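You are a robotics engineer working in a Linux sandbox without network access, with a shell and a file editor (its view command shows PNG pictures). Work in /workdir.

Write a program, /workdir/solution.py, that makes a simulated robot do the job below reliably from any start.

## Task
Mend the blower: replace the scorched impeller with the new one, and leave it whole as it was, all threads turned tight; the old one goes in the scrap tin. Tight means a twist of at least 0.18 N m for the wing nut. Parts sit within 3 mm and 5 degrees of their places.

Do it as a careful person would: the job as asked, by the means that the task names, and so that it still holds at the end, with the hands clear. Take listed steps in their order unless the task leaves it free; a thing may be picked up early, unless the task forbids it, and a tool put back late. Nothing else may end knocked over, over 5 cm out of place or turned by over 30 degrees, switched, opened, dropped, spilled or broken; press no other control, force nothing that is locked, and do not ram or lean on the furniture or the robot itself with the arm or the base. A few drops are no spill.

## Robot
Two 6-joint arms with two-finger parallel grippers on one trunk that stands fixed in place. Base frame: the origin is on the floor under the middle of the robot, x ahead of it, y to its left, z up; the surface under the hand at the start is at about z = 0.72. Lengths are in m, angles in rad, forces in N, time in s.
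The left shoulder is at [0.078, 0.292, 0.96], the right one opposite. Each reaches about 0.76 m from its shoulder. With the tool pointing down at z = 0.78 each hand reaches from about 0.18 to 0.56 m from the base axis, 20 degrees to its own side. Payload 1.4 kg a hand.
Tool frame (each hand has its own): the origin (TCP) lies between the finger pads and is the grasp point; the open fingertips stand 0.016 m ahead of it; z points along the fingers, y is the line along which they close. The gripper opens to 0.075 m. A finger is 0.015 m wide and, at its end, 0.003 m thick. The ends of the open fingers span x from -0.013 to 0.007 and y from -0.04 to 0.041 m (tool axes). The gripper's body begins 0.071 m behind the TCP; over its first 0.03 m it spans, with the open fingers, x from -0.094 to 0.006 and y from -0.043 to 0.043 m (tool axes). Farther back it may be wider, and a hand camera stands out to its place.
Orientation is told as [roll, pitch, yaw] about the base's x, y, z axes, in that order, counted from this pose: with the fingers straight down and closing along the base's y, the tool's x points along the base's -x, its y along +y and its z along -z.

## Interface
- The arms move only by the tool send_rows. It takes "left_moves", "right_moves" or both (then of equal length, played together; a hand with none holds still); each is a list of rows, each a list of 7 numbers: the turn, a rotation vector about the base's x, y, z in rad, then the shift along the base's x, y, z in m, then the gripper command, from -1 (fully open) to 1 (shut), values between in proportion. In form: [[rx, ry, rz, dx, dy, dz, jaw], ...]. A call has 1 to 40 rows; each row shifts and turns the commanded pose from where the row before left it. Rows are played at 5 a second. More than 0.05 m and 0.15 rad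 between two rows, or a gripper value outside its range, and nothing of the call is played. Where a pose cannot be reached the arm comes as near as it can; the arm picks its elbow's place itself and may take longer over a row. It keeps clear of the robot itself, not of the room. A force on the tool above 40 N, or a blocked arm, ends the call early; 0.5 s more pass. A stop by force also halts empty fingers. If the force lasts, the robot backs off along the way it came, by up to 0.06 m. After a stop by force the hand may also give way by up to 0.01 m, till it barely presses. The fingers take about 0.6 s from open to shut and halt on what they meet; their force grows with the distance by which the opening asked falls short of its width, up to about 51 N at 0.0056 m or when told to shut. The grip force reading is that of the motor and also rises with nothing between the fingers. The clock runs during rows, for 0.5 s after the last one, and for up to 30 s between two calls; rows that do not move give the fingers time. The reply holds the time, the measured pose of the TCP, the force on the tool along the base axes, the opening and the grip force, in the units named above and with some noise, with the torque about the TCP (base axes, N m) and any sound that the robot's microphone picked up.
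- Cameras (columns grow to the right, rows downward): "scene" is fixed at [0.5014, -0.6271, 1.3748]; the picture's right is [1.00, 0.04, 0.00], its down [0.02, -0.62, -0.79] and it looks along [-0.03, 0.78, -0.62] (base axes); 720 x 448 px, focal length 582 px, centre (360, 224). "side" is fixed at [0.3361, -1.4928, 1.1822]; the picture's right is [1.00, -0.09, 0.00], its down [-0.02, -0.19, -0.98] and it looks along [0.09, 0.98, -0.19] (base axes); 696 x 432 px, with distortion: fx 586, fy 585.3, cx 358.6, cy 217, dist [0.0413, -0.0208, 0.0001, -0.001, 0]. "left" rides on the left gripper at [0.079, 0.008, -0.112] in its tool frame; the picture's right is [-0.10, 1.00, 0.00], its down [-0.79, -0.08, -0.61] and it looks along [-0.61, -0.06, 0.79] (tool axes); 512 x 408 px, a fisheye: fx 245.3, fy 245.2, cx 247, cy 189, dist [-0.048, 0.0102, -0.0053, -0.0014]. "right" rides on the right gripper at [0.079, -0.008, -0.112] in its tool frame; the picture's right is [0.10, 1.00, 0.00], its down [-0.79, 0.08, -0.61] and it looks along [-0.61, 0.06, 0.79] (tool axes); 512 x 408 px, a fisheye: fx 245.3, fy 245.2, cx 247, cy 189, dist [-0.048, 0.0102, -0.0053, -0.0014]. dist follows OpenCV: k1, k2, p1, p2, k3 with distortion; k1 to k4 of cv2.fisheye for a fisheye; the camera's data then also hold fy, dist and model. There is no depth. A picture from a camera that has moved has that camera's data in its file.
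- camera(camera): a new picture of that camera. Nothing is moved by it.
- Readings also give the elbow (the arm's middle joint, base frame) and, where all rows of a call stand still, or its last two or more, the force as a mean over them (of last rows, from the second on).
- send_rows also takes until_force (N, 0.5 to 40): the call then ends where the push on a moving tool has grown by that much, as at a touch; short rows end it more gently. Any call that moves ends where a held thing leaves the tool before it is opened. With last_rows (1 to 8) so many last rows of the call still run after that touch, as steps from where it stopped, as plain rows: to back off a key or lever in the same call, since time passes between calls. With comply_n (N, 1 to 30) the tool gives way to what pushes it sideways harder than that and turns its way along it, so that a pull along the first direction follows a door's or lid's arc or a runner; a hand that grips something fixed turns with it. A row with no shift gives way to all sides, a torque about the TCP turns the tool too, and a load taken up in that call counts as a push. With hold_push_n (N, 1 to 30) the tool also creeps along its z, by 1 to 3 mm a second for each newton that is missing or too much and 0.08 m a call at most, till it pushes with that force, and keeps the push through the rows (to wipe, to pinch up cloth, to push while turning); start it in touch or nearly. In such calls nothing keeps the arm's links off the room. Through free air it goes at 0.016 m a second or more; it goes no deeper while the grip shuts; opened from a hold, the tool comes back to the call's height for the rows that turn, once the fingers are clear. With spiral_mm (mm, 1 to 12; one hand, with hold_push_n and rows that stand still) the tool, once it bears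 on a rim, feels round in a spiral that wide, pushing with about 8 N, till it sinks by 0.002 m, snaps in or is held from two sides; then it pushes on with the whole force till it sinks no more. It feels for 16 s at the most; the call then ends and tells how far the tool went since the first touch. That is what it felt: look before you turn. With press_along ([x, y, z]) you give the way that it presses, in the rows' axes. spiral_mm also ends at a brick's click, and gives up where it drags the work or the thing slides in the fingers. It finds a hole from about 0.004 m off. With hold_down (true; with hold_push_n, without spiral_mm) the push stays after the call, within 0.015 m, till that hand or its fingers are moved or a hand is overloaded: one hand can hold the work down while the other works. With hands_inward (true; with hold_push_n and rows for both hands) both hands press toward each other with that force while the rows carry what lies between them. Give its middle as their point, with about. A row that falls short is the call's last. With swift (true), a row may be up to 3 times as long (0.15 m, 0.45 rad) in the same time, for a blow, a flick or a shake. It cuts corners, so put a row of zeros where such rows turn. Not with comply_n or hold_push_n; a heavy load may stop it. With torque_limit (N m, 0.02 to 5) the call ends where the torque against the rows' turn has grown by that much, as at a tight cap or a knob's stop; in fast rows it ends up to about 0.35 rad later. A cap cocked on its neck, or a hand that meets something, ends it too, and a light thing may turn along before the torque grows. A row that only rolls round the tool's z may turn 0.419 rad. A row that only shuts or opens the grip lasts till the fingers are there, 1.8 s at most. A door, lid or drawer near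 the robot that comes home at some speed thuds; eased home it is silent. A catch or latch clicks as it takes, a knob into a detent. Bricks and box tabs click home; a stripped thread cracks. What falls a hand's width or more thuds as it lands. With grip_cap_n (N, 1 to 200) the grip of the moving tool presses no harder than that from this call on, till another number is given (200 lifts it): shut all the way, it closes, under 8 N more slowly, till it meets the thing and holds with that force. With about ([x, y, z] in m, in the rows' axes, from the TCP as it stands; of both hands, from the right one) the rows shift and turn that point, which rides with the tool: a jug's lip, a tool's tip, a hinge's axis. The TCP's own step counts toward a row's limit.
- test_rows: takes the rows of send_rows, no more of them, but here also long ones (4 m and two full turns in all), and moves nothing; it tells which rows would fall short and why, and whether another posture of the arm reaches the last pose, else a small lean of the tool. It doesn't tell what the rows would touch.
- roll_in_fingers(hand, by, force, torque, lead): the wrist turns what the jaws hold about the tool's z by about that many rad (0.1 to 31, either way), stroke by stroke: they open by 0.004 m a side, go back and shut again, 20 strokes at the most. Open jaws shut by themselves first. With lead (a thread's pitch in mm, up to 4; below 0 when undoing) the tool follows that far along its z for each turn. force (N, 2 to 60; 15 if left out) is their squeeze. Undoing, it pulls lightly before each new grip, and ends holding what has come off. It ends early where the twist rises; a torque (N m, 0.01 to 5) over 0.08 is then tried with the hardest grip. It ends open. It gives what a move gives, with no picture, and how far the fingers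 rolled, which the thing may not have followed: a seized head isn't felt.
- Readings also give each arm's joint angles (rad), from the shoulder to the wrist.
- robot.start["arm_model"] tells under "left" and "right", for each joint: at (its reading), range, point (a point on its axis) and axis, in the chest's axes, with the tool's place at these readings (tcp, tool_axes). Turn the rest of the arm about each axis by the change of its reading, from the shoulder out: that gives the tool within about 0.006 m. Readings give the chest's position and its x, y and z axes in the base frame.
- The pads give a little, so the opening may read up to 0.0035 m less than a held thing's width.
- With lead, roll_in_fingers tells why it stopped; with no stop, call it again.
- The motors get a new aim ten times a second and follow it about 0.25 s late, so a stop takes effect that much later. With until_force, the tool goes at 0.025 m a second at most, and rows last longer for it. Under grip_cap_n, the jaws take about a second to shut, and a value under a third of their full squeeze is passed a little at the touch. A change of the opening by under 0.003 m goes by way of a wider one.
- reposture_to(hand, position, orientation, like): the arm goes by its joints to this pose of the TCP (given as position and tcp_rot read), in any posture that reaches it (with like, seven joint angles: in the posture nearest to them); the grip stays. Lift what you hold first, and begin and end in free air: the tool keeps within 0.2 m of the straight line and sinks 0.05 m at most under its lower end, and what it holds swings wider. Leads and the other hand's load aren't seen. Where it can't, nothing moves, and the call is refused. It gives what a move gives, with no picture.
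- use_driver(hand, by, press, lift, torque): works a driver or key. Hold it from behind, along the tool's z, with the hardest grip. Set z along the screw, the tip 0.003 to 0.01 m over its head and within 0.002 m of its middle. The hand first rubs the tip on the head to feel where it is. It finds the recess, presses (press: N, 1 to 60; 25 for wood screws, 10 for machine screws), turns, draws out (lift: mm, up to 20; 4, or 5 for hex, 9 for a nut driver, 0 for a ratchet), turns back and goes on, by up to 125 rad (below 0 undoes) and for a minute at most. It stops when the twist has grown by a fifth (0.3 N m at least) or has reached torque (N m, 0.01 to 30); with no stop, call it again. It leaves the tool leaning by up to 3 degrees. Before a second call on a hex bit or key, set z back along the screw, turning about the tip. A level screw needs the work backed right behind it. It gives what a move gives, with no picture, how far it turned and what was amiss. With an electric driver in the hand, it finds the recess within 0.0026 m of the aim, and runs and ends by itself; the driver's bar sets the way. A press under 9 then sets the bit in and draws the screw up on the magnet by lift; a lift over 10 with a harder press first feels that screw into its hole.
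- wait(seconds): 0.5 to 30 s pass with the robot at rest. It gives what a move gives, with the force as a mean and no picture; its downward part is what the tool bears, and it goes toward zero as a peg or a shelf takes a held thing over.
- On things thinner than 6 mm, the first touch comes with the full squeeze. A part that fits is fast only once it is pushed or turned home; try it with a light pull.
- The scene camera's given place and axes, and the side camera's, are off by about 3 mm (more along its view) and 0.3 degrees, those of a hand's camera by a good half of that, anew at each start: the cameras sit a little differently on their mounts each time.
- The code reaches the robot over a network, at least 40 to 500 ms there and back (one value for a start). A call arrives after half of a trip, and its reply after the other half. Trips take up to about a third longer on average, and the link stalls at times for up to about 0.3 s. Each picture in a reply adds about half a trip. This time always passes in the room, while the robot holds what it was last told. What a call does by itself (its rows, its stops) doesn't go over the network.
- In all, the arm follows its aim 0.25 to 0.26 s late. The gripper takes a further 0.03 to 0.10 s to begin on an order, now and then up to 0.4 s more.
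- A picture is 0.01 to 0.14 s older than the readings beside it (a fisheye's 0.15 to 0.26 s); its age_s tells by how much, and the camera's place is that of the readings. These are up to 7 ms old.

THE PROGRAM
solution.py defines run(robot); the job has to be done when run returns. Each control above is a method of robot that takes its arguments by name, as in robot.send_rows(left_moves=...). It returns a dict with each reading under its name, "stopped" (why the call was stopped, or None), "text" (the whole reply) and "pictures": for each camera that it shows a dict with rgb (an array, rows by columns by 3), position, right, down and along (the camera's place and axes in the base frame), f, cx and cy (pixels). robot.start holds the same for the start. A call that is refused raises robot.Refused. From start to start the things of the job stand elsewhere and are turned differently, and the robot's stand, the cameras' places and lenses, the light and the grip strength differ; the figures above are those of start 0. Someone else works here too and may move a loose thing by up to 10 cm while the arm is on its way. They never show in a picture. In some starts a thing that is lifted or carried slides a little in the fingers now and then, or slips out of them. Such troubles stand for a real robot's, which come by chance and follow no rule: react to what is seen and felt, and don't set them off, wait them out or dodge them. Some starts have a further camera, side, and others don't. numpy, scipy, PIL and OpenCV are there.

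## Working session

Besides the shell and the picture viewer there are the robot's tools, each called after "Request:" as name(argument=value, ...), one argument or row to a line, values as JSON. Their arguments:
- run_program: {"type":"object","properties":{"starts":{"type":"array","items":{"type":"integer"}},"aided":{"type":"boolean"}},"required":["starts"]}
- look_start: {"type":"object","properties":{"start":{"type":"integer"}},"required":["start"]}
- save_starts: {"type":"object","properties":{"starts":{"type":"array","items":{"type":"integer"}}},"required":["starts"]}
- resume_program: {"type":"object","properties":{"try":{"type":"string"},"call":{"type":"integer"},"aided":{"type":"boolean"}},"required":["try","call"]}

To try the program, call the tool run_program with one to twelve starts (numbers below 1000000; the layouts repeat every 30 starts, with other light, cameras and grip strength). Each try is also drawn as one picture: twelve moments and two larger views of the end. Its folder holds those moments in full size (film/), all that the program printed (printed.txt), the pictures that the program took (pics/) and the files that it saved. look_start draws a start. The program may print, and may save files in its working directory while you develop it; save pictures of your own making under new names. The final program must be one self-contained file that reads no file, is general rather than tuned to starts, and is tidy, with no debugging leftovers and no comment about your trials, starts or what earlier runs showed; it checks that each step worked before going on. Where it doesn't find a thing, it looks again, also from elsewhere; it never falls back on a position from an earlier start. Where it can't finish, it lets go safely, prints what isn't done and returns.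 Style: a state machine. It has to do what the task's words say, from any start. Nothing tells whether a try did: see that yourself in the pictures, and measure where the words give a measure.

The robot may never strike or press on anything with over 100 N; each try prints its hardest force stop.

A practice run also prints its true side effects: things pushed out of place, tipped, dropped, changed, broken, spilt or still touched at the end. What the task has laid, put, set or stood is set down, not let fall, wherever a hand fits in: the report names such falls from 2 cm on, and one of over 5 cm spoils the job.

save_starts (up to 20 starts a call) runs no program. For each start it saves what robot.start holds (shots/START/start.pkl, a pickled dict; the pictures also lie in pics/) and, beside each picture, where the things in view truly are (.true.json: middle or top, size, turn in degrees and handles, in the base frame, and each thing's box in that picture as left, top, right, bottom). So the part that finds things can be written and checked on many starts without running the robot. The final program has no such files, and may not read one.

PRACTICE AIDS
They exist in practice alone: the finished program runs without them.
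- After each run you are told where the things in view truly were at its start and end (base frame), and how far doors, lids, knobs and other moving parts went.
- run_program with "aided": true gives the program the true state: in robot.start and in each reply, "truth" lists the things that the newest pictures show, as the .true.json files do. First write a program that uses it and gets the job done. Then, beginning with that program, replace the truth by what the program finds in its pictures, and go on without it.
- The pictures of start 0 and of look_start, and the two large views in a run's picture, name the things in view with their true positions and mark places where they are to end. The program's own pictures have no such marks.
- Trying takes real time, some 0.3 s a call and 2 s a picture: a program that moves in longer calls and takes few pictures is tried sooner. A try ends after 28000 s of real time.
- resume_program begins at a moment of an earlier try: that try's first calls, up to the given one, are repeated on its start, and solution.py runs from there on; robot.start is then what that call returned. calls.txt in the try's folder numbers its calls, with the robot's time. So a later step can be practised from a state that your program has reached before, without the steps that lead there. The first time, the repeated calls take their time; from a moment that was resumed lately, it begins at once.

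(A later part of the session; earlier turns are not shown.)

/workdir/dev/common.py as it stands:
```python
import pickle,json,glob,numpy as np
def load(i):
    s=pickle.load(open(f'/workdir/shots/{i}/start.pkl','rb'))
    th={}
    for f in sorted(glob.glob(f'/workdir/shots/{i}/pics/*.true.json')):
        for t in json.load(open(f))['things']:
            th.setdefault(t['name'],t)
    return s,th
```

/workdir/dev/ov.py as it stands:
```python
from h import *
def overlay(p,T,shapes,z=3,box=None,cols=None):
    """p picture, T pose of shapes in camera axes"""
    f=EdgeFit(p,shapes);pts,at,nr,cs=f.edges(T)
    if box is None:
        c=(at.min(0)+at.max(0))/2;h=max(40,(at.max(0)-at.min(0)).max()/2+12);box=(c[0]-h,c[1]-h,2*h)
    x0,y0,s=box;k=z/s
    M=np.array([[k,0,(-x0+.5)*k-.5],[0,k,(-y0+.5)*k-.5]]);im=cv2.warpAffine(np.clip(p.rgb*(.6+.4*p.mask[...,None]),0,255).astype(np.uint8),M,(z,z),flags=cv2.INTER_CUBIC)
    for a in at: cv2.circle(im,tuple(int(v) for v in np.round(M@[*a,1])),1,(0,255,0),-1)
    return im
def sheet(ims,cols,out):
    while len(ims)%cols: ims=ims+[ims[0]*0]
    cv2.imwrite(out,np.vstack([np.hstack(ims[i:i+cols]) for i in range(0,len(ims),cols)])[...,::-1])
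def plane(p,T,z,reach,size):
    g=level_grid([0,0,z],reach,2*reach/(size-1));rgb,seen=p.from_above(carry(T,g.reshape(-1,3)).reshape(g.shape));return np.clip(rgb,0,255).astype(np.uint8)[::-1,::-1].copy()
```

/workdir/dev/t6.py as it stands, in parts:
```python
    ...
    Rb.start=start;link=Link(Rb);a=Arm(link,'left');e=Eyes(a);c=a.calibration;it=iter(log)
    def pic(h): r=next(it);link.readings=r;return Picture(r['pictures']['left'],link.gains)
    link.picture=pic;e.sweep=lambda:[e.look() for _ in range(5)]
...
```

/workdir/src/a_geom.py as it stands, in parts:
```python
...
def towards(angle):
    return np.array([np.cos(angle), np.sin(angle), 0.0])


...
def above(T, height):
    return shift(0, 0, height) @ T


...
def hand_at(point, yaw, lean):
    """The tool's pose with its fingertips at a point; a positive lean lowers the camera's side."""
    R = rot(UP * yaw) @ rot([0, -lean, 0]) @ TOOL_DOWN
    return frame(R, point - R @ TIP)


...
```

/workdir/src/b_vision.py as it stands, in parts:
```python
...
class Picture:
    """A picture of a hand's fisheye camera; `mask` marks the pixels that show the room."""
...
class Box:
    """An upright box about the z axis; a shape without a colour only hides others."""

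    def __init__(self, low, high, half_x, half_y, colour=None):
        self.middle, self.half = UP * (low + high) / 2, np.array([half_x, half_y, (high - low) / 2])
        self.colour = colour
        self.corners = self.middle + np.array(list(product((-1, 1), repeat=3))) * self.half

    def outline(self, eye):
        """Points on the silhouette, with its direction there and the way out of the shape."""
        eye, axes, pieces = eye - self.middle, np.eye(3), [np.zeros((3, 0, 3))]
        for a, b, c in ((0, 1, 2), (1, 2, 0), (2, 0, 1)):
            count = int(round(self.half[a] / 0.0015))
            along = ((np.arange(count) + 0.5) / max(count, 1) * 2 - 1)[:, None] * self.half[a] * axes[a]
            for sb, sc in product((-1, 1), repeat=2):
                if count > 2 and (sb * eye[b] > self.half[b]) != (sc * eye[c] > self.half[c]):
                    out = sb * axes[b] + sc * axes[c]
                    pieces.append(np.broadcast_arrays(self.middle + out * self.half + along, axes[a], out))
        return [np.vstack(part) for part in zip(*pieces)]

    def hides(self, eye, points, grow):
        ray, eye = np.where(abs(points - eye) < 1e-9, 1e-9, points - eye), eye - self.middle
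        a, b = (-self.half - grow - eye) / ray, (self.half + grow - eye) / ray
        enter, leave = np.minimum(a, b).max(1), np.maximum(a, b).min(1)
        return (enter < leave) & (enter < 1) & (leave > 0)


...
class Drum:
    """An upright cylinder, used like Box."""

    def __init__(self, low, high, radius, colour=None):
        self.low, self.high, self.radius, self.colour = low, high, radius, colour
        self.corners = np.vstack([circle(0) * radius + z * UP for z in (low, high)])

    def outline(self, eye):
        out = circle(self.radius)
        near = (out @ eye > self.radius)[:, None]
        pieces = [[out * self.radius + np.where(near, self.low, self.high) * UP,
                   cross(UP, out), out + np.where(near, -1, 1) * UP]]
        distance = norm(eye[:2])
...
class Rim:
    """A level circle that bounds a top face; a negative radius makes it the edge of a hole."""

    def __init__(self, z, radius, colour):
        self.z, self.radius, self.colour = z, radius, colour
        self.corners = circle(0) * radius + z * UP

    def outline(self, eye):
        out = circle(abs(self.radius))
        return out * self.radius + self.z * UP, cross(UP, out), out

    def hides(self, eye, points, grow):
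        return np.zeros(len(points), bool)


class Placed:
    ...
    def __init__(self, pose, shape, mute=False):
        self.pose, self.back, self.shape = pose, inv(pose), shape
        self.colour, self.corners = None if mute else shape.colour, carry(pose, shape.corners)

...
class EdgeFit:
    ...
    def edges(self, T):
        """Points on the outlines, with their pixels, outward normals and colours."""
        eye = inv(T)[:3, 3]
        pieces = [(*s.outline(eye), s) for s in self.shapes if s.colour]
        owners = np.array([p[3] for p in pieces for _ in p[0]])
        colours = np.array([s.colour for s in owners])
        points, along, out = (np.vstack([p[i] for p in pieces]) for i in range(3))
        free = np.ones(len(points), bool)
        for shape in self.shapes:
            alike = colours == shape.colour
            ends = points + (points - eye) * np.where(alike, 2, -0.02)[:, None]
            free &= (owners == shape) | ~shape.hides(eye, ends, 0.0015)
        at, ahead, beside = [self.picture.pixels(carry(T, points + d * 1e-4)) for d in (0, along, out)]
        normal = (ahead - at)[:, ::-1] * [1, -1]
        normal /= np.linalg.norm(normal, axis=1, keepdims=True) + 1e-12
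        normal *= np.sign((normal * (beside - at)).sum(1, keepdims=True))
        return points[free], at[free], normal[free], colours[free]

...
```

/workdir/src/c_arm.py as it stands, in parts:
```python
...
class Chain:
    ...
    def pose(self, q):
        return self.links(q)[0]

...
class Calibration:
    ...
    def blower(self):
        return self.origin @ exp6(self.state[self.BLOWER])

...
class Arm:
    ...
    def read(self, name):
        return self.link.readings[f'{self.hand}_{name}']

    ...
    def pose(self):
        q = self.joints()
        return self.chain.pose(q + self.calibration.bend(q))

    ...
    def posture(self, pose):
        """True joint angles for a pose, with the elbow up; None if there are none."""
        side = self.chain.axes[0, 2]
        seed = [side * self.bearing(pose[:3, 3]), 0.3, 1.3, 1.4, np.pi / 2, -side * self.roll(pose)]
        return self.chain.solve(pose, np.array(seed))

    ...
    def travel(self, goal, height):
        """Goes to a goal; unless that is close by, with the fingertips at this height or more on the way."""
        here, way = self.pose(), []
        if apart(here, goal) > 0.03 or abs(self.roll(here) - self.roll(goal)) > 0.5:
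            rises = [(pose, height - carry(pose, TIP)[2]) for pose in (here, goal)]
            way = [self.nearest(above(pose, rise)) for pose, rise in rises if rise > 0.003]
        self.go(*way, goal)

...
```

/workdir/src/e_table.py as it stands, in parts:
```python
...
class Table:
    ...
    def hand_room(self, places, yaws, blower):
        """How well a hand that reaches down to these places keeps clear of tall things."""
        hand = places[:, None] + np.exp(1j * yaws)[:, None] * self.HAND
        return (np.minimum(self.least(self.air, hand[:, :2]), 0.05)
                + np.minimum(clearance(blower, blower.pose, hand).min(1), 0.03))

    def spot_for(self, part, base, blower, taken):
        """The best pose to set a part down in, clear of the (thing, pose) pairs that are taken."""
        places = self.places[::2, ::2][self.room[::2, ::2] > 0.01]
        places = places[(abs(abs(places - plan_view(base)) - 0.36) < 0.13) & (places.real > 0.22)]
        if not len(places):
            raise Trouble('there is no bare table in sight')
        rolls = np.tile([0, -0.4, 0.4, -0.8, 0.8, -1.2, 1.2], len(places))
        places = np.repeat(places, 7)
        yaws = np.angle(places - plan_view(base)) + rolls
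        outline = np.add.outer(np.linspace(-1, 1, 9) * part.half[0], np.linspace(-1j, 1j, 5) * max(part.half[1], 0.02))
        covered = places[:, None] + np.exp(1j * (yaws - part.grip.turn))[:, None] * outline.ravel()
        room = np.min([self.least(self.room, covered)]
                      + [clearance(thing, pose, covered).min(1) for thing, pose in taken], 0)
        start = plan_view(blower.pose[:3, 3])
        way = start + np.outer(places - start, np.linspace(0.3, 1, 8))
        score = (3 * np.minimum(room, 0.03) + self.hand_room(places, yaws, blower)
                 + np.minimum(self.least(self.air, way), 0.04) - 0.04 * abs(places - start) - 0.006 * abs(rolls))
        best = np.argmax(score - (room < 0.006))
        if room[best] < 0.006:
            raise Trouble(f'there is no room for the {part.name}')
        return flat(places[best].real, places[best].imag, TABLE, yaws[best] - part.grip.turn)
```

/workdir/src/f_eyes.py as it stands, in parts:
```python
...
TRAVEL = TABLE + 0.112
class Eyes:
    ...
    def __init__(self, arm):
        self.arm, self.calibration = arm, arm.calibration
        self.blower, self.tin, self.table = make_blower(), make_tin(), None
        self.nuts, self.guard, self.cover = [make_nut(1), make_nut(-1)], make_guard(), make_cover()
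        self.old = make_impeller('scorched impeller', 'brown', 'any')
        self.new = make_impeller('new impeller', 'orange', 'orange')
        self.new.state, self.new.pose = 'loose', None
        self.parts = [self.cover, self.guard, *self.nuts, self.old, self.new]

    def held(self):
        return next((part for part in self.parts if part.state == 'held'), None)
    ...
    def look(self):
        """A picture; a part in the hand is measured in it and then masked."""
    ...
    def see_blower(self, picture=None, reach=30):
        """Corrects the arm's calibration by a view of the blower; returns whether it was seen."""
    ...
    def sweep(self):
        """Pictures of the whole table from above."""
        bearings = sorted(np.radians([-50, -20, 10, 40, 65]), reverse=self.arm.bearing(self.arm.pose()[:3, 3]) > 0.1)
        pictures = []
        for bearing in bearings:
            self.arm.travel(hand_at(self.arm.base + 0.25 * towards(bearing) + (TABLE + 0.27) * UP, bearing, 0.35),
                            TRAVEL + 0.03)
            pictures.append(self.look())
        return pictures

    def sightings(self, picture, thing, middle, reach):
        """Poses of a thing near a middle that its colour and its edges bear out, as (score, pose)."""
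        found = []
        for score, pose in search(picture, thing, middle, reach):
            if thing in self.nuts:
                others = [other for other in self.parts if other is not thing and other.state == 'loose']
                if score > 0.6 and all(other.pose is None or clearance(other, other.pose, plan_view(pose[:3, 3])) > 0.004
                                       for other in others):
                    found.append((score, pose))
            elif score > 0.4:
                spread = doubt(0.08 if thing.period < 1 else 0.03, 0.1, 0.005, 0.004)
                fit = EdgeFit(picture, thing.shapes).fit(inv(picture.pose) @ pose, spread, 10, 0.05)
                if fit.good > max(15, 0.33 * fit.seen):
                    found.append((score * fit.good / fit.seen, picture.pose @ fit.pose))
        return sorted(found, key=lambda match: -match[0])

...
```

View /tmp/a.png

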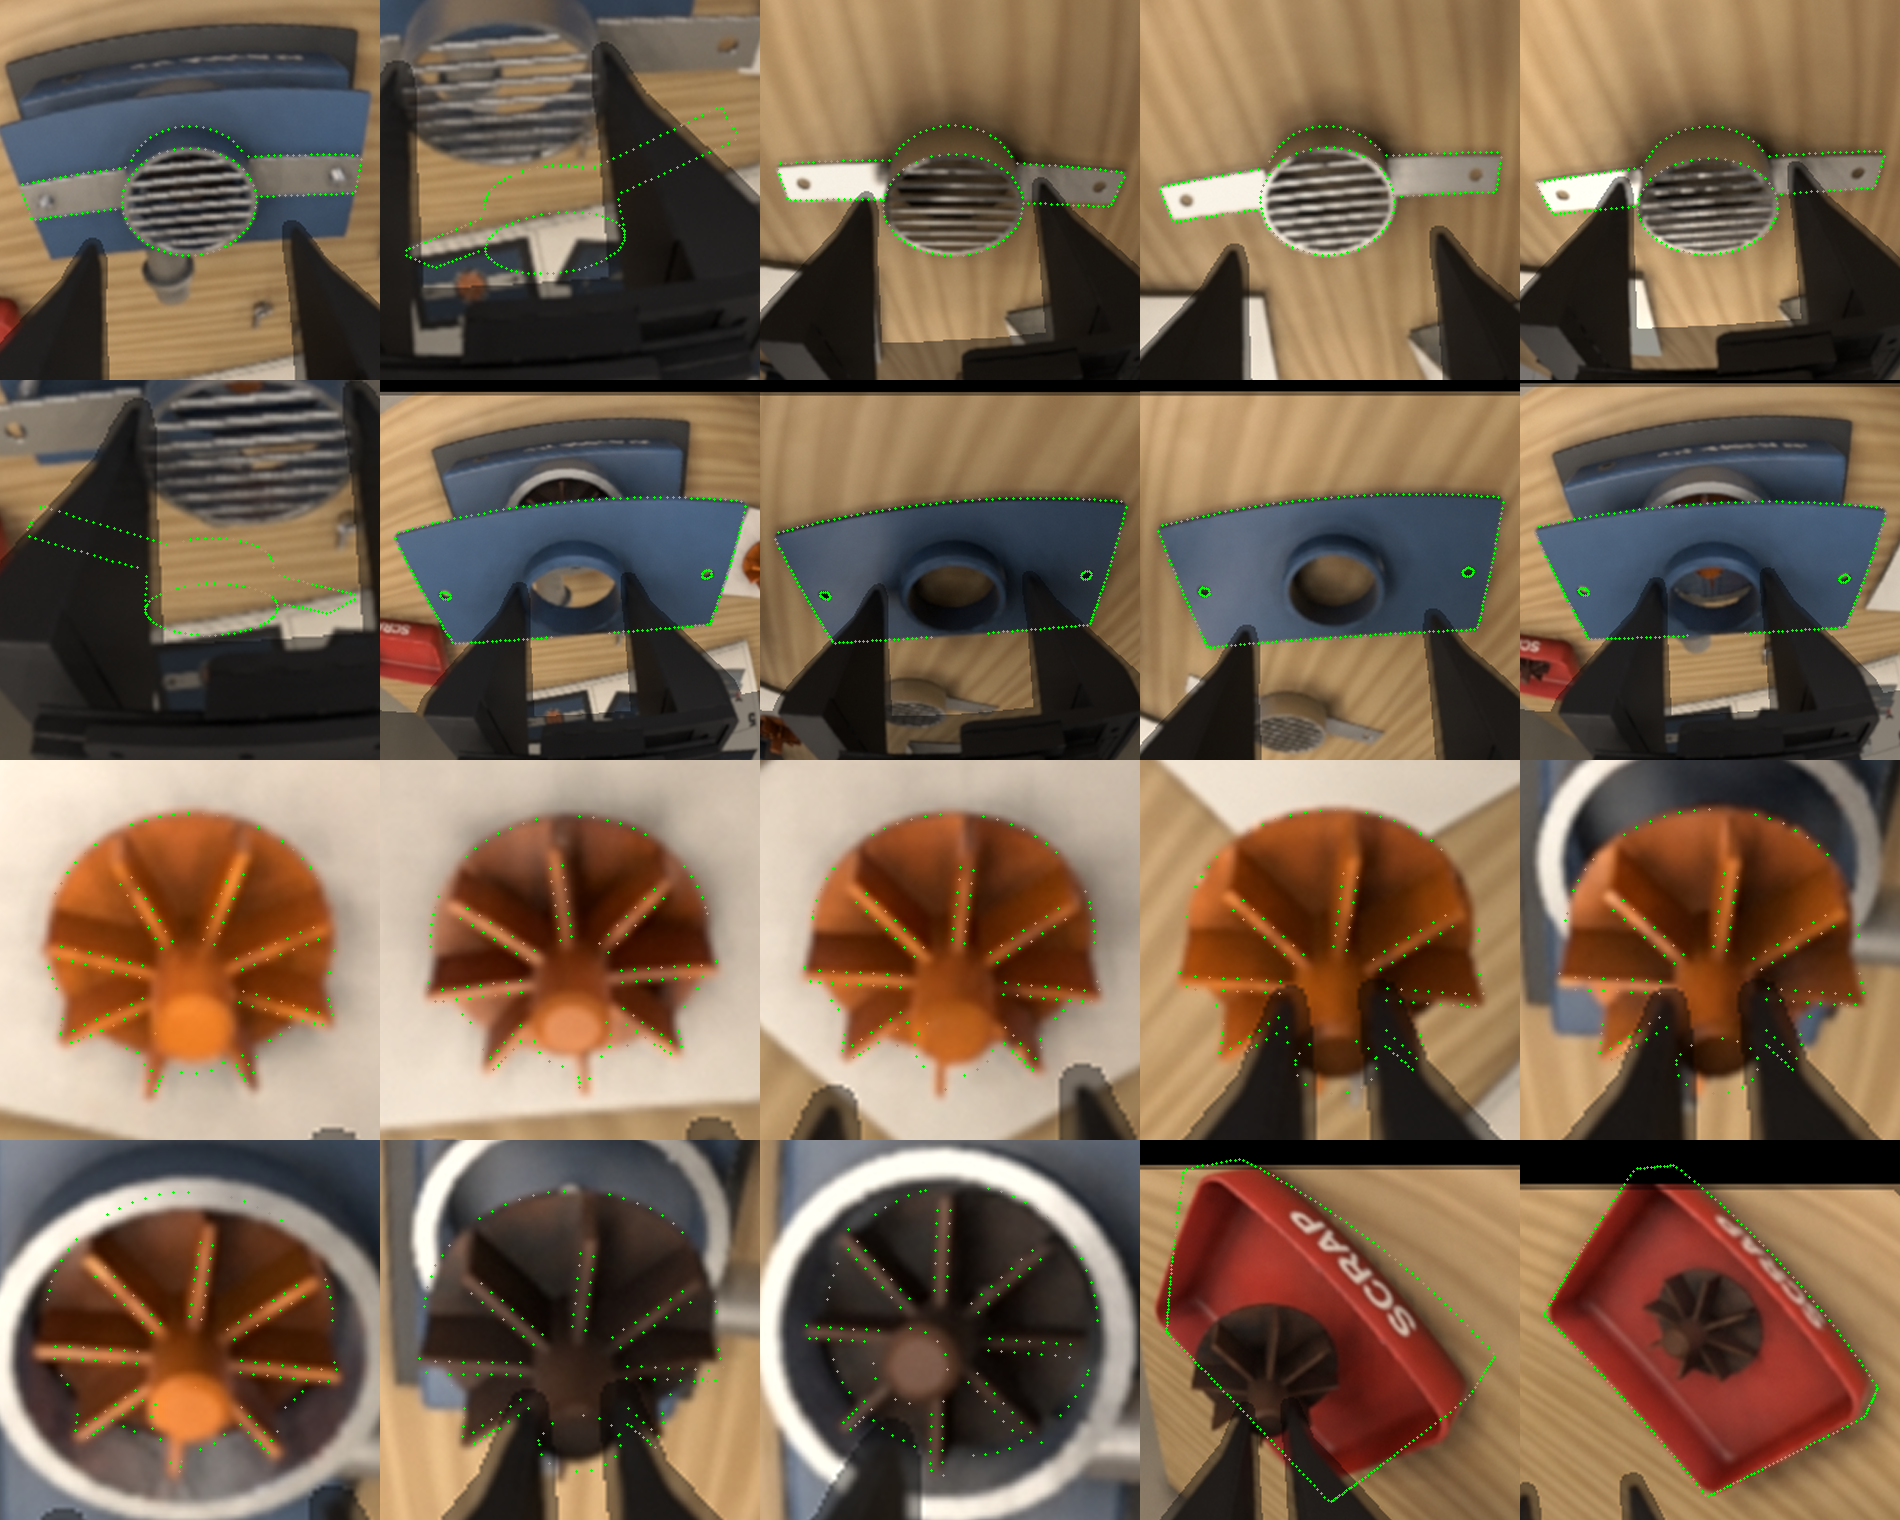

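```bash
cd /workdir; python3 - <<'E'
s=open('src/b_vision.py').read()
s=s.replace('''only hides others."""

    def __init__(self, low, high, half_x''','''only hides others."""

    solid = True

    def __init__(self, low, high, half_x''')
s=s.replace('''used like Box."""
''','''used like Box."""

    solid = True
''')
s=s.replace('''edge of a hole."""
''','''edge of a hole."""

    solid = False
''')
s=s.replace("self.pose, self.back, self.shape = pose, inv(pose), shape","self.pose, self.back, self.shape, self.solid = pose, inv(pose), shape, shape.solid")
s=s.replace("""        colours = np.array([s.colour for s in owners])
""","""        colours, solid = np.array([s.colour for s in owners]), np.array([s.solid for s in owners])
""").replace("alike = colours == shape.colour","alike = solid & (colours == shape.colour)")
open('src/b_vision.py','w').write(s)
s=open('dev/t6.py').read()
s=s.replace("link.readings=r;","q=a.posture(Picture(r['pictures']['left']).pose@inv(c.mount));a.joints=lambda:q;link.readings={'left_width':.075};")
s=s.replace("r=next(it);q=","r=next(it);q=")
open('dev/t6.py','w').write(s)
E
cd dev; rm /tmp/a.png; python3 t6.py
```

```text
0 1 [1, 1, 1, 1, 1, 1] (array([15.1, -4.5, -8.6]), 2) (array([ 1.2,  9.5, -6. ]), 1) 6.6
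1 1 [1, 1, 1, 1, 1, 1] (array([11.7, -7.6, -7.9]), 1) (array([-1.3,  0.7, -3.2]), 1) 6.6
2 1 [1, 1, 1, 1, 1, 1] (array([ 13.5,  -1.6, -10.3]), 1) (array([-6.7,  6.1, -4.7]), 2) 7.0
3 1 [1, 1, 1, 1, 1, 1] (array([25.4, -9.2, -5.7]), 1) (array([-2.1,  9.4, -4.7]), 3) 7.9
4 1 [1, 1, 1, 1, 1, 1] (array([ 40.9, -11.8,   0.2]), 3) (array([10.3,  1.1, 10.5]), 13) 7.4
5 1 [1, 1, 1, 1, 1, 1] (array([22.2, -7.5, -8.1]), 1) (array([ 3.3,  5.6, -7.1]), 1) 8.0
6 1 [1, 1, 1, 1, 1, 1] (array([  4.3, -23. , -10.3]), 9) (array([ 3.6,  3.3, -7.3]), 5) 6.6
7 1 [1, 1, 1, 1, 1, 1] (array([ 9.8, -3.3, -9.3]), 2) (array([-5.4,  6.1,  6.7]), 11) 7.8
8 1 [1, 1, 1, 1, 1, 1] (array([13.7, -9.6, -7.1]), 1) (array([ 0.1,  2.1, -8.7]), 1) 6.5
9 1 [1, 0, 1, 1, 1, 1] (array([ 85.2, -29.1,  -0.2]), 6) (array([16.5, 11.4,  6.5]), 2) 6.9
10 1 [1, 1, 1, 1, 1, 1] (array([-0.8, -4.7, -3.4]), 2) (array([-3.6,  1.3, -5.2]), 0) 6.2
the scrap tin was not found
11 1 [1, 1, 1, 1, 1, 1] 3.8
```

View /tmp/a.png

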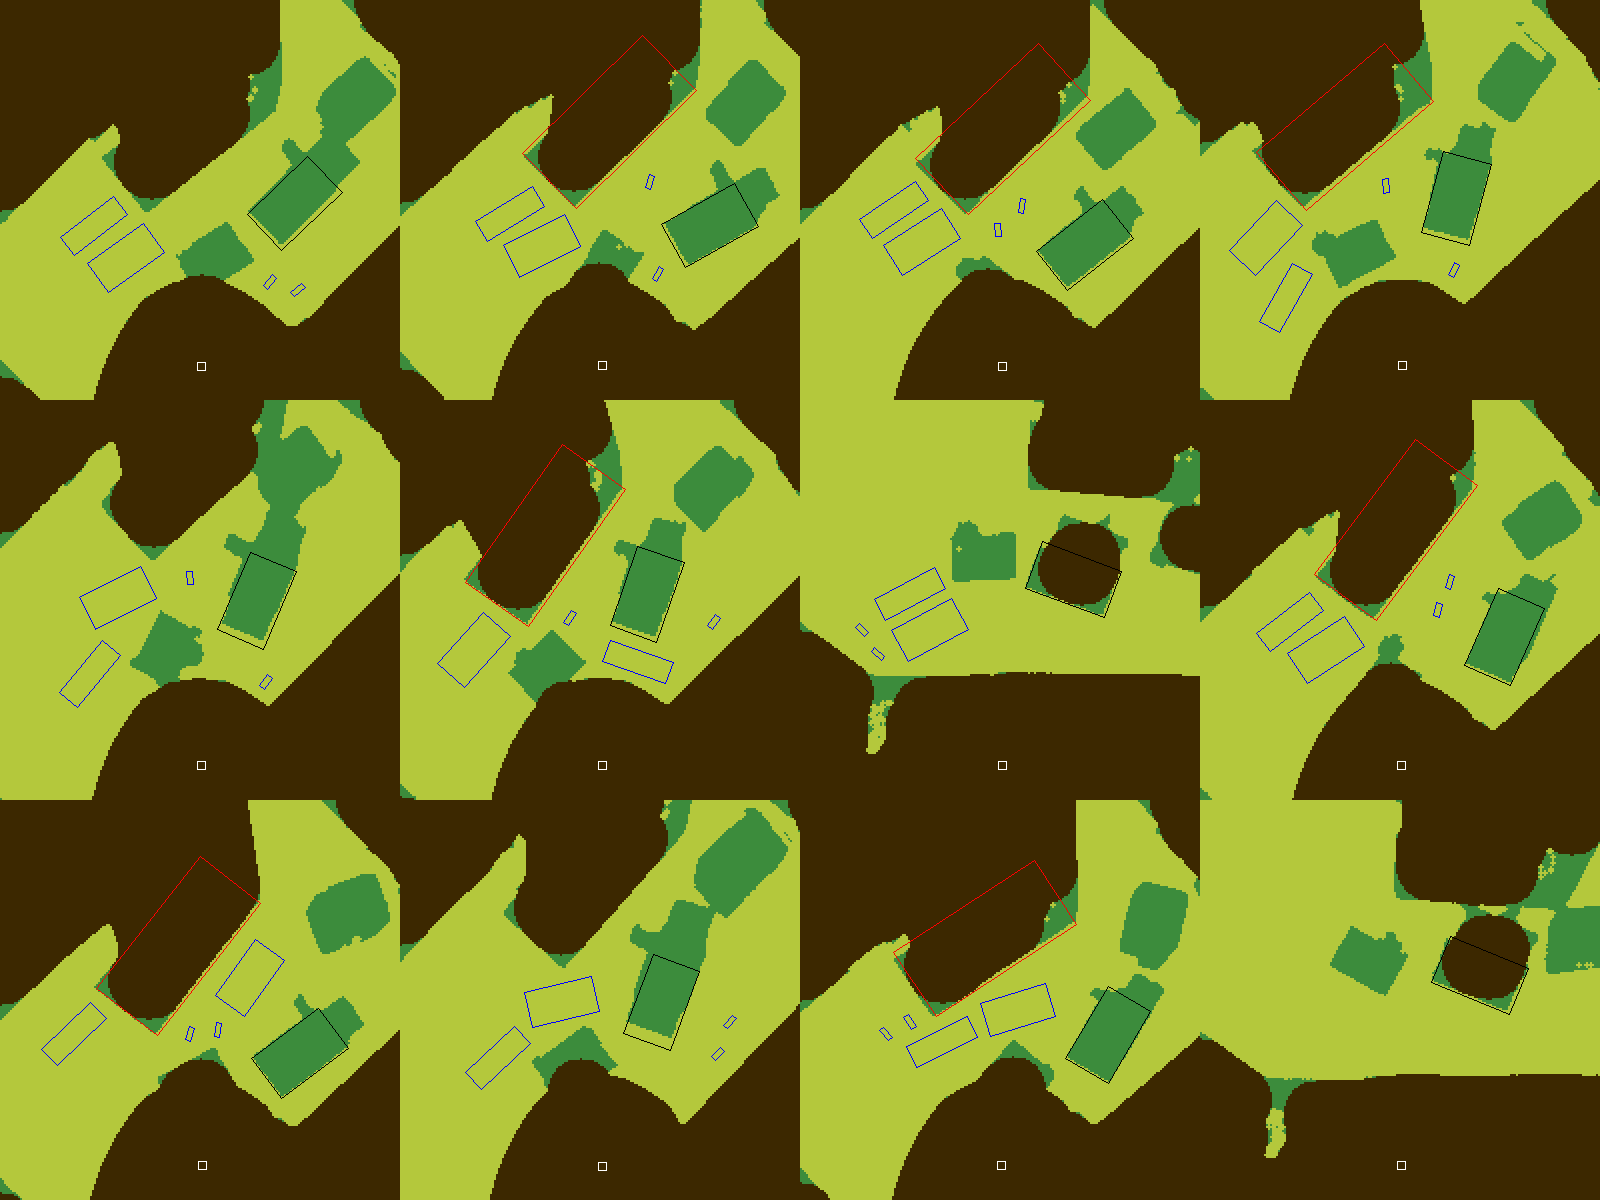

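```bash
cd /workdir; python3 - <<'E'
s=open('src/f_eyes.py').read()
a=s.index("        bearings = sorted(np.radians");b=s.index("    def sightings")
s=s[:a]+'''        pictures = []
        for bearing in np.radians([-25, -45, -5, 15, 40, 65]) + self.arm.wobble:
            point = self.arm.base + 0.25 * towards(bearing) + (TABLE + 0.27) * UP
            self.arm.travel(hand_at(point, bearing, 0.28 - 0.12 * bearing), TRAVEL + 0.03)
            pictures.append(self.look())
            if self.blower.pose is not None and abs(self.arm.bearing(self.blower.pose[:3, 3]) - bearing) < 0.6:
                self.see_blower(pictures[-1])
        self.arm.wobble = 0 if self.arm.wobble else -0.17
        return pictures

'''.replace('self.arm.wobble','self.aside')+s[b:]
s=s.replace("        self.parts = [self.cover, self.guard, *self.nuts, self.old, self.new]\n","        self.parts = [self.cover, self.guard, *self.nuts, self.old, self.new]\n        self.aside = -0.17\n")
s=s.replace('"""Pictures of the whole table from above."""','"""Pictures of the whole table from above, from other places than the last time."""')
open('src/f_eyes.py','w').write(s)
s=open('src/e_table.py').read()
s=s.replace("+ self.hand_room(places, yaws, blower)","+ 2 * self.hand_room(places, yaws, blower)").replace("0.04 * abs(places - start)","0.03 * abs(places - start)")
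open('src/e_table.py','w').write(s)
E
cd dev; python3 -c "import w"
```

```text
(no output)
```

Request:
run_program(
  starts=[8,0,6],
  aided=true,
)

```text
start 8: the program ran to its end; ended at 301 s after 185 calls; force stops 0; side effects: blower nut is still touched; picture: runs/018_start8/film.png
truly, at the start (base frame, m): blower body middle [0.354, 0.069, 0.762], turned -52.0 degrees; blue fan cover middle [0.339, 0.057, 0.799], turned -52.0 degrees; finger guard middle [0.339, 0.057, 0.804], turned -52.0 degrees; impeller middle [0.27, 0.284, 0.747], turned 74.0 degrees; wing nut middle [0.294, 0.114, 0.805], turned -52.0 degrees; wing nut middle [0.383, 0.001, 0.805], turned -52.0 degrees; scorched impeller middle [0.339, 0.057, 0.787], turned -52.0 degrees; scrap tin top [0.657, -0.036, 0.724], turned -68.0 degrees; spares board middle [0.258, 0.308, 0.724], turned -62.0 degrees; leaflet middle [0.602, 0.366, 0.853], turned -37.0 degrees; scrap tin middle [0.657, -0.036, 0.737], turned -68.0 degrees
truly, at the end (base frame, m): blower body middle [0.354, 0.069, 0.762], turned -52.0 degrees; blue fan cover middle [0.339, 0.057, 0.799], turned -52.0 degrees; finger guard middle [0.339, 0.057, 0.804], turned -52.0 degrees; impeller middle [0.27, 0.284, 0.747], turned 74.0 degrees; wing nut middle [0.294, 0.114, 0.805], turned -52.0 degrees; wing nut middle [0.381, 0.003, 0.835], turned 27.0 degrees; scorched impeller middle [0.339, 0.057, 0.787], turned -52.0 degrees; scrap tin top [0.657, -0.036, 0.724], turned -68.0 degrees; scrap tin middle [0.657, -0.036, 0.737], turned -68.0 degrees; sauce cup middle [0.573, -0.191, 0.632], turned -45.0 degrees; spares board middle [0.258, 0.308, 0.724], turned -62.0 degrees; mustard cup middle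 [0.633, -0.131, 0.632], turned -45.0 degrees; sauce board middle [0.633, -0.131, 0.614], turned -45.0 degrees; rub tin middle [0.693, -0.071, 0.629], turned -45.0 degrees; leaflet middle [0.602, 0.366, 0.853], turned -37.0 degrees

start 0: the program ran to its end; ended at 518 s after 340 calls; force stops 0; side effects: blower nut is still touched; picture: runs/018_start0/film.png
truly, at the start (base frame, m): blower body middle [0.477, 0.083, 0.762], turned -47.0 degrees; blue fan cover middle [0.464, 0.07, 0.799], turned -47.0 degrees; finger guard middle [0.464, 0.07, 0.804], turned -47.0 degrees; impeller middle [0.323, 0.318, 0.747], turned -131.0 degrees; wing nut middle [0.414, 0.122, 0.805], turned -47.0 degrees; wing nut middle [0.513, 0.017, 0.805], turned -47.0 degrees; scorched impeller middle [0.464, 0.07, 0.787], turned -47.0 degrees; scrap tin top [0.69, -0.074, 0.724], turned -48.0 degrees; spares board middle [0.328, 0.263, 0.724], turned -59.0 degrees; take-away box right back ear middle [0.357, -0.015, 0.611], turned to 0.0 degrees (shut 90.0, open 0.0); take-away box right lid wing middle [0.446, -0.089, 0.611], turned to 0.0 degrees (shut 90.0, open 0.0); take-away box right side middle [0.276, 0.066, 0.611], turned to 0.0 degrees (shut 90.0, open 0.0); take-away box back wall middle [0.448, 0.075, 0.611], turned to -0.0 degrees (shut 90.0, open 0.0); take-away box front wall middle [0.285, 0.239, 0.611], turned to -0.0 degrees (shut 90.0, open 0.0); take-away box lid middle [0.526, -0.003, 0.611], turned to 0.0 degrees (shut 90.0, open 0.0); take-away box right front ear middle [0.195, 0.148, 0.611], turned to -0.0 degrees (shut 90.0, open 0.0)
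truly, at the end (base frame, m): blower body middle [0.478, 0.083, 0.762], turned -46.0 degrees; blue fan cover middle [0.464, 0.069, 0.799], turned -46.0 degrees; finger guard middle [0.464, 0.069, 0.804], turned -46.0 degrees; impeller middle [0.323, 0.318, 0.747], turned -131.0 degrees; wing nut middle [0.414, 0.121, 0.805], turned -46.0 degrees; wing nut middle [0.514, 0.02, 0.839], turned 3.0 degrees; scorched impeller middle [0.464, 0.069, 0.787], turned -46.0 degrees; scrap tin top [0.69, -0.074, 0.724], turned -48.0 degrees; scrap tin middle [0.69, -0.074, 0.737], turned -48.0 degrees; take-away box lid middle [0.526, -0.003, 0.611], turned to 0.0 degrees (shut 90.0, open 0.0); take-away box back wall middle [0.448, 0.075, 0.611], turned to -0.0 degrees (shut 90.0, open 0.0); take-away box right lid wing middle [0.446, -0.089, 0.611], turned to 0.0 degrees (shut 90.0, open 0.0); take-away box lid flap middle [0.601, -0.078, 0.611], turned to 0.0 degrees (shut 90.0, open 0.0); take-away box right back ear middle [0.357, -0.015, 0.611], turned to 0.0 degrees (shut 90.0, open 0.0); take-away box middle [0.367, 0.157, 0.611], turned -135.0 degrees; spares board middle [0.328, 0.263, 0.724], turned -59.0 degrees
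truly, parts that move: take-away box right back ear turns from 90 (shut) to 0 (open) degrees: 0 at the start, 0 to 0 on the way, 0 at the end; take-away box right lid wing turns from 90 (shut) to 0 (open) degrees: 0 at the start, 0 to 0 on the way, 0 at the end; take-away box right side turns from 90 (shut) to 0 (open) degrees: 0 at the start, 0 to 0 on the way, 0 at the end; take-away box back wall turns from 90 (shut) to 0 (open) degrees: -0 at the start, -0 to -0 on the way, -0 at the end; take-away box front wall turns from 90 (shut) to 0 (open) degrees: -0 at the start, -0 to -0 on the way, -0 at the end; take-away box lid turns from 90 (shut) to 0 (open) degrees: 0 at the start, 0 to 0 on the way, 0 at the end; take-away box right front ear turns from 90 (shut) to 0 (open) degrees: -0 at the start, -0 to -0 on the way, -0 at the end; take-away box inner wall turns from 90 (shut) to 0 (open) degrees: -0 at the start, -0 to -0 on the way, -0 at the end

start 6: the program ran to its end; ended at 336 s after 200 calls; force stops 0; side effects: blower nut is still touched; picture: runs/018_start6/film.png
truly, at the start (base frame, m): blower body middle [0.541, 0.115, 0.762], turned -110.0 degrees; blue fan cover middle [0.523, 0.122, 0.799], turned -110.0 degrees; finger guard middle [0.523, 0.122, 0.804], turned -110.0 degrees; impeller middle [0.621, 0.383, 0.747], turned 91.0 degrees; wing nut middle [0.547, 0.189, 0.805], turned -110.0 degrees; wing nut middle [0.499, 0.054, 0.805], turned -110.0 degrees; scorched impeller middle [0.523, 0.122, 0.787], turned -110.0 degrees; scrap tin top [0.612, -0.165, 0.724], turned -106.0 degrees; scrap tin middle [0.612, -0.165, 0.737], turned -106.0 degrees
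truly, at the end (base frame, m): blower body middle [0.541, 0.115, 0.762], turned -110.0 degrees; blue fan cover middle [0.523, 0.121, 0.799], turned -110.0 degrees; finger guard middle [0.523, 0.121, 0.804], turned -110.0 degrees; impeller middle [0.621, 0.383, 0.747], turned 91.0 degrees; wing nut middle [0.547, 0.189, 0.805], turned -110.0 degrees; wing nut middle [0.501, 0.053, 0.84], turned 39.0 degrees; scorched impeller middle [0.523, 0.121, 0.787], turned -110.0 degrees; scrap tin top [0.612, -0.165, 0.724], turned -106.0 degrees; scrap tin middle [0.612, -0.165, 0.737], turned -106.0 degrees; spares board middle [0.58, 0.341, 0.724], turned -87.0 degrees; leaflet middle [0.833, 0.02, 0.853], turned -94.0 degrees
truly, parts that move: smoker lid turns from 0 (shut) to 102 (open) degrees: -0 at the start, -0 to -0 on the way, -0 at the end
```

```bash
cd /workdir; for s in 8 0 6; do echo == $s; tail -n 25 runs/018_start$s/out.txt; done; wc -l src/*.py dev/*.py
```

```text
== 8
    self.hand.lift(nut, 0.02)
    ~~~~~~~~~~~~~~^^^^^^^^^^^
  File "/tmp/built.py", line 1277, in lift
    self.eyes.look()
    ~~~~~~~~~~~~~~^^
  File "/workdir/dev/w.py", line 12, in g
    r=f(self,*a,**k)
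  File "/tmp/built.py", line 1059, in look
    fit = EdgeFit(picture, part.shapes).fit(part.pose, doubt(0.03, 0.04, 0.002, 0.002), 16)
  File "/tmp/built.py", line 487, in fit
    best = self.refine(expected, expected, weight)
  File "/tmp/built.py", line 430, in refine
    points, at, normal, colours = self.edges(T)
                                  ~~~~~~~~~~^^^
  File "/tmp/built.py", line 395, in edges
    points, along, out = (np.vstack([p[i] for p in pieces]) for i in range(3))
    ^^^^^^^^^^^^^^^^^^
  File "/tmp/built.py", line 395, in <genexpr>
    points, along, out = (np.vstack([p[i] for p in pieces]) for i in range(3))
                          ~~~~~~~~~^^^^^^^^^^^^^^^^^^^^^^^^
    return _nx.concatenate(arrs, 0, dtype=dtype, casting=casting)
           ~~~~~~~~~~~~~~~^^^^^^^^^^^^^^^^^^^^^^^^^^^^^^^^^^^^^^^
ValueError: need at least one array to concatenate
[185 301] END
== 0
    self.hand.lift(nut, 0.02)
    ~~~~~~~~~~~~~~^^^^^^^^^^^
  File "/tmp/built.py", line 1277, in lift
    self.eyes.look()
    ~~~~~~~~~~~~~~^^
  File "/workdir/dev/w.py", line 12, in g
    r=f(self,*a,**k)
  File "/tmp/built.py", line 1059, in look
    fit = EdgeFit(picture, part.shapes).fit(part.pose, doubt(0.03, 0.04, 0.002, 0.002), 16)
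  File "/tmp/built.py", line 487, in fit
    best = self.refine(expected, expected, weight)
  File "/tmp/built.py", line 430, in refine
    points, at, normal, colours = self.edges(T)
                                  ~~~~~~~~~~^^^
  File "/tmp/built.py", line 395, in edges
    points, along, out = (np.vstack([p[i] for p in pieces]) for i in range(3))
    ^^^^^^^^^^^^^^^^^^
  File "/tmp/built.py", line 395, in <genexpr>
    points, along, out = (np.vstack([p[i] for p in pieces]) for i in range(3))
                          ~~~~~~~~~^^^^^^^^^^^^^^^^^^^^^^^^
    return _nx.concatenate(arrs, 0, dtype=dtype, casting=casting)
           ~~~~~~~~~~~~~~~^^^^^^^^^^^^^^^^^^^^^^^^^^^^^^^^^^^^^^^
ValueError: need at least one array to concatenate
[340 517] END
== 6
    self.hand.lift(nut, 0.02)
    ~~~~~~~~~~~~~~^^^^^^^^^^^
  File "/tmp/built.py", line 1277, in lift
    self.eyes.look()
    ~~~~~~~~~~~~~~^^
  File "/workdir/dev/w.py", line 12, in g
    r=f(self,*a,**k)
  File "/tmp/built.py", line 1059, in look
    fit = EdgeFit(picture, part.shapes).fit(part.pose, doubt(0.03, 0.04, 0.002, 0.002), 16)
  File "/tmp/built.py", line 487, in fit
    best = self.refine(expected, expected, weight)
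  File "/tmp/built.py", line 430, in refine
    points, at, normal, colours = self.edges(T)
                                  ~~~~~~~~~~^^^
  File "/tmp/built.py", line 395, in edges
    points, along, out = (np.vstack([p[i] for p in pieces]) for i in range(3))
    ^^^^^^^^^^^^^^^^^^
  File "/tmp/built.py", line 395, in <genexpr>
    points, along, out = (np.vstack([p[i] for p in pieces]) for i in range(3))
                          ~~~~~~~~~^^^^^^^^^^^^^^^^^^^^^^^^
    return _nx.concatenate(arrs, 0, dtype=dtype, casting=casting)
           ~~~~~~~~~~~~~~~^^^^^^^^^^^^^^^^^^^^^^^^^^^^^^^^^^^^^^^
ValueError: need at least one array to concatenate
[200 335] END
   109 src/a_geom.py
   385 src/b_vision.py
   373 src/c_arm.py
    95 src/d_things.py
    63 src/e_table.py
   142 src/f_eyes.py
   347 src/g_hand.py
   101 src/h_job.py
    19 dev/an1.py
    22 dev/an2.py
    80 dev/arm.py
    30 dev/ba.py
    26 dev/col1.py
     8 dev/common.py
    16 dev/drift.py
     8 dev/drift2.py
    16 dev/fing.py
    10 dev/fr1.py
    25 dev/fr2.py
    21 dev/geo1.py
    39 dev/geo2.py
    29 dev/geo3.py
    28 dev/geo4.py
    12 dev/h.py
    28 dev/kin.py
    11 dev/kp.py
    34 dev/lib.py
    14 dev/mont.py
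    15 dev/ov.py
    29 dev/reach1.py
    16 dev/reach2.py
    24 dev/rep1.py
     8 dev/sh1.py
     7 dev/t1.py
    24 dev/t2.py
     6 dev/t3.py
    20 dev/t4.py
    18 dev/t5.py
    27 dev/t6.py
    21 dev/top.py
    17 dev/top2.py
   179 dev/vis.py
    77 dev/w.py
     7 dev/z.py
  2586 total
```

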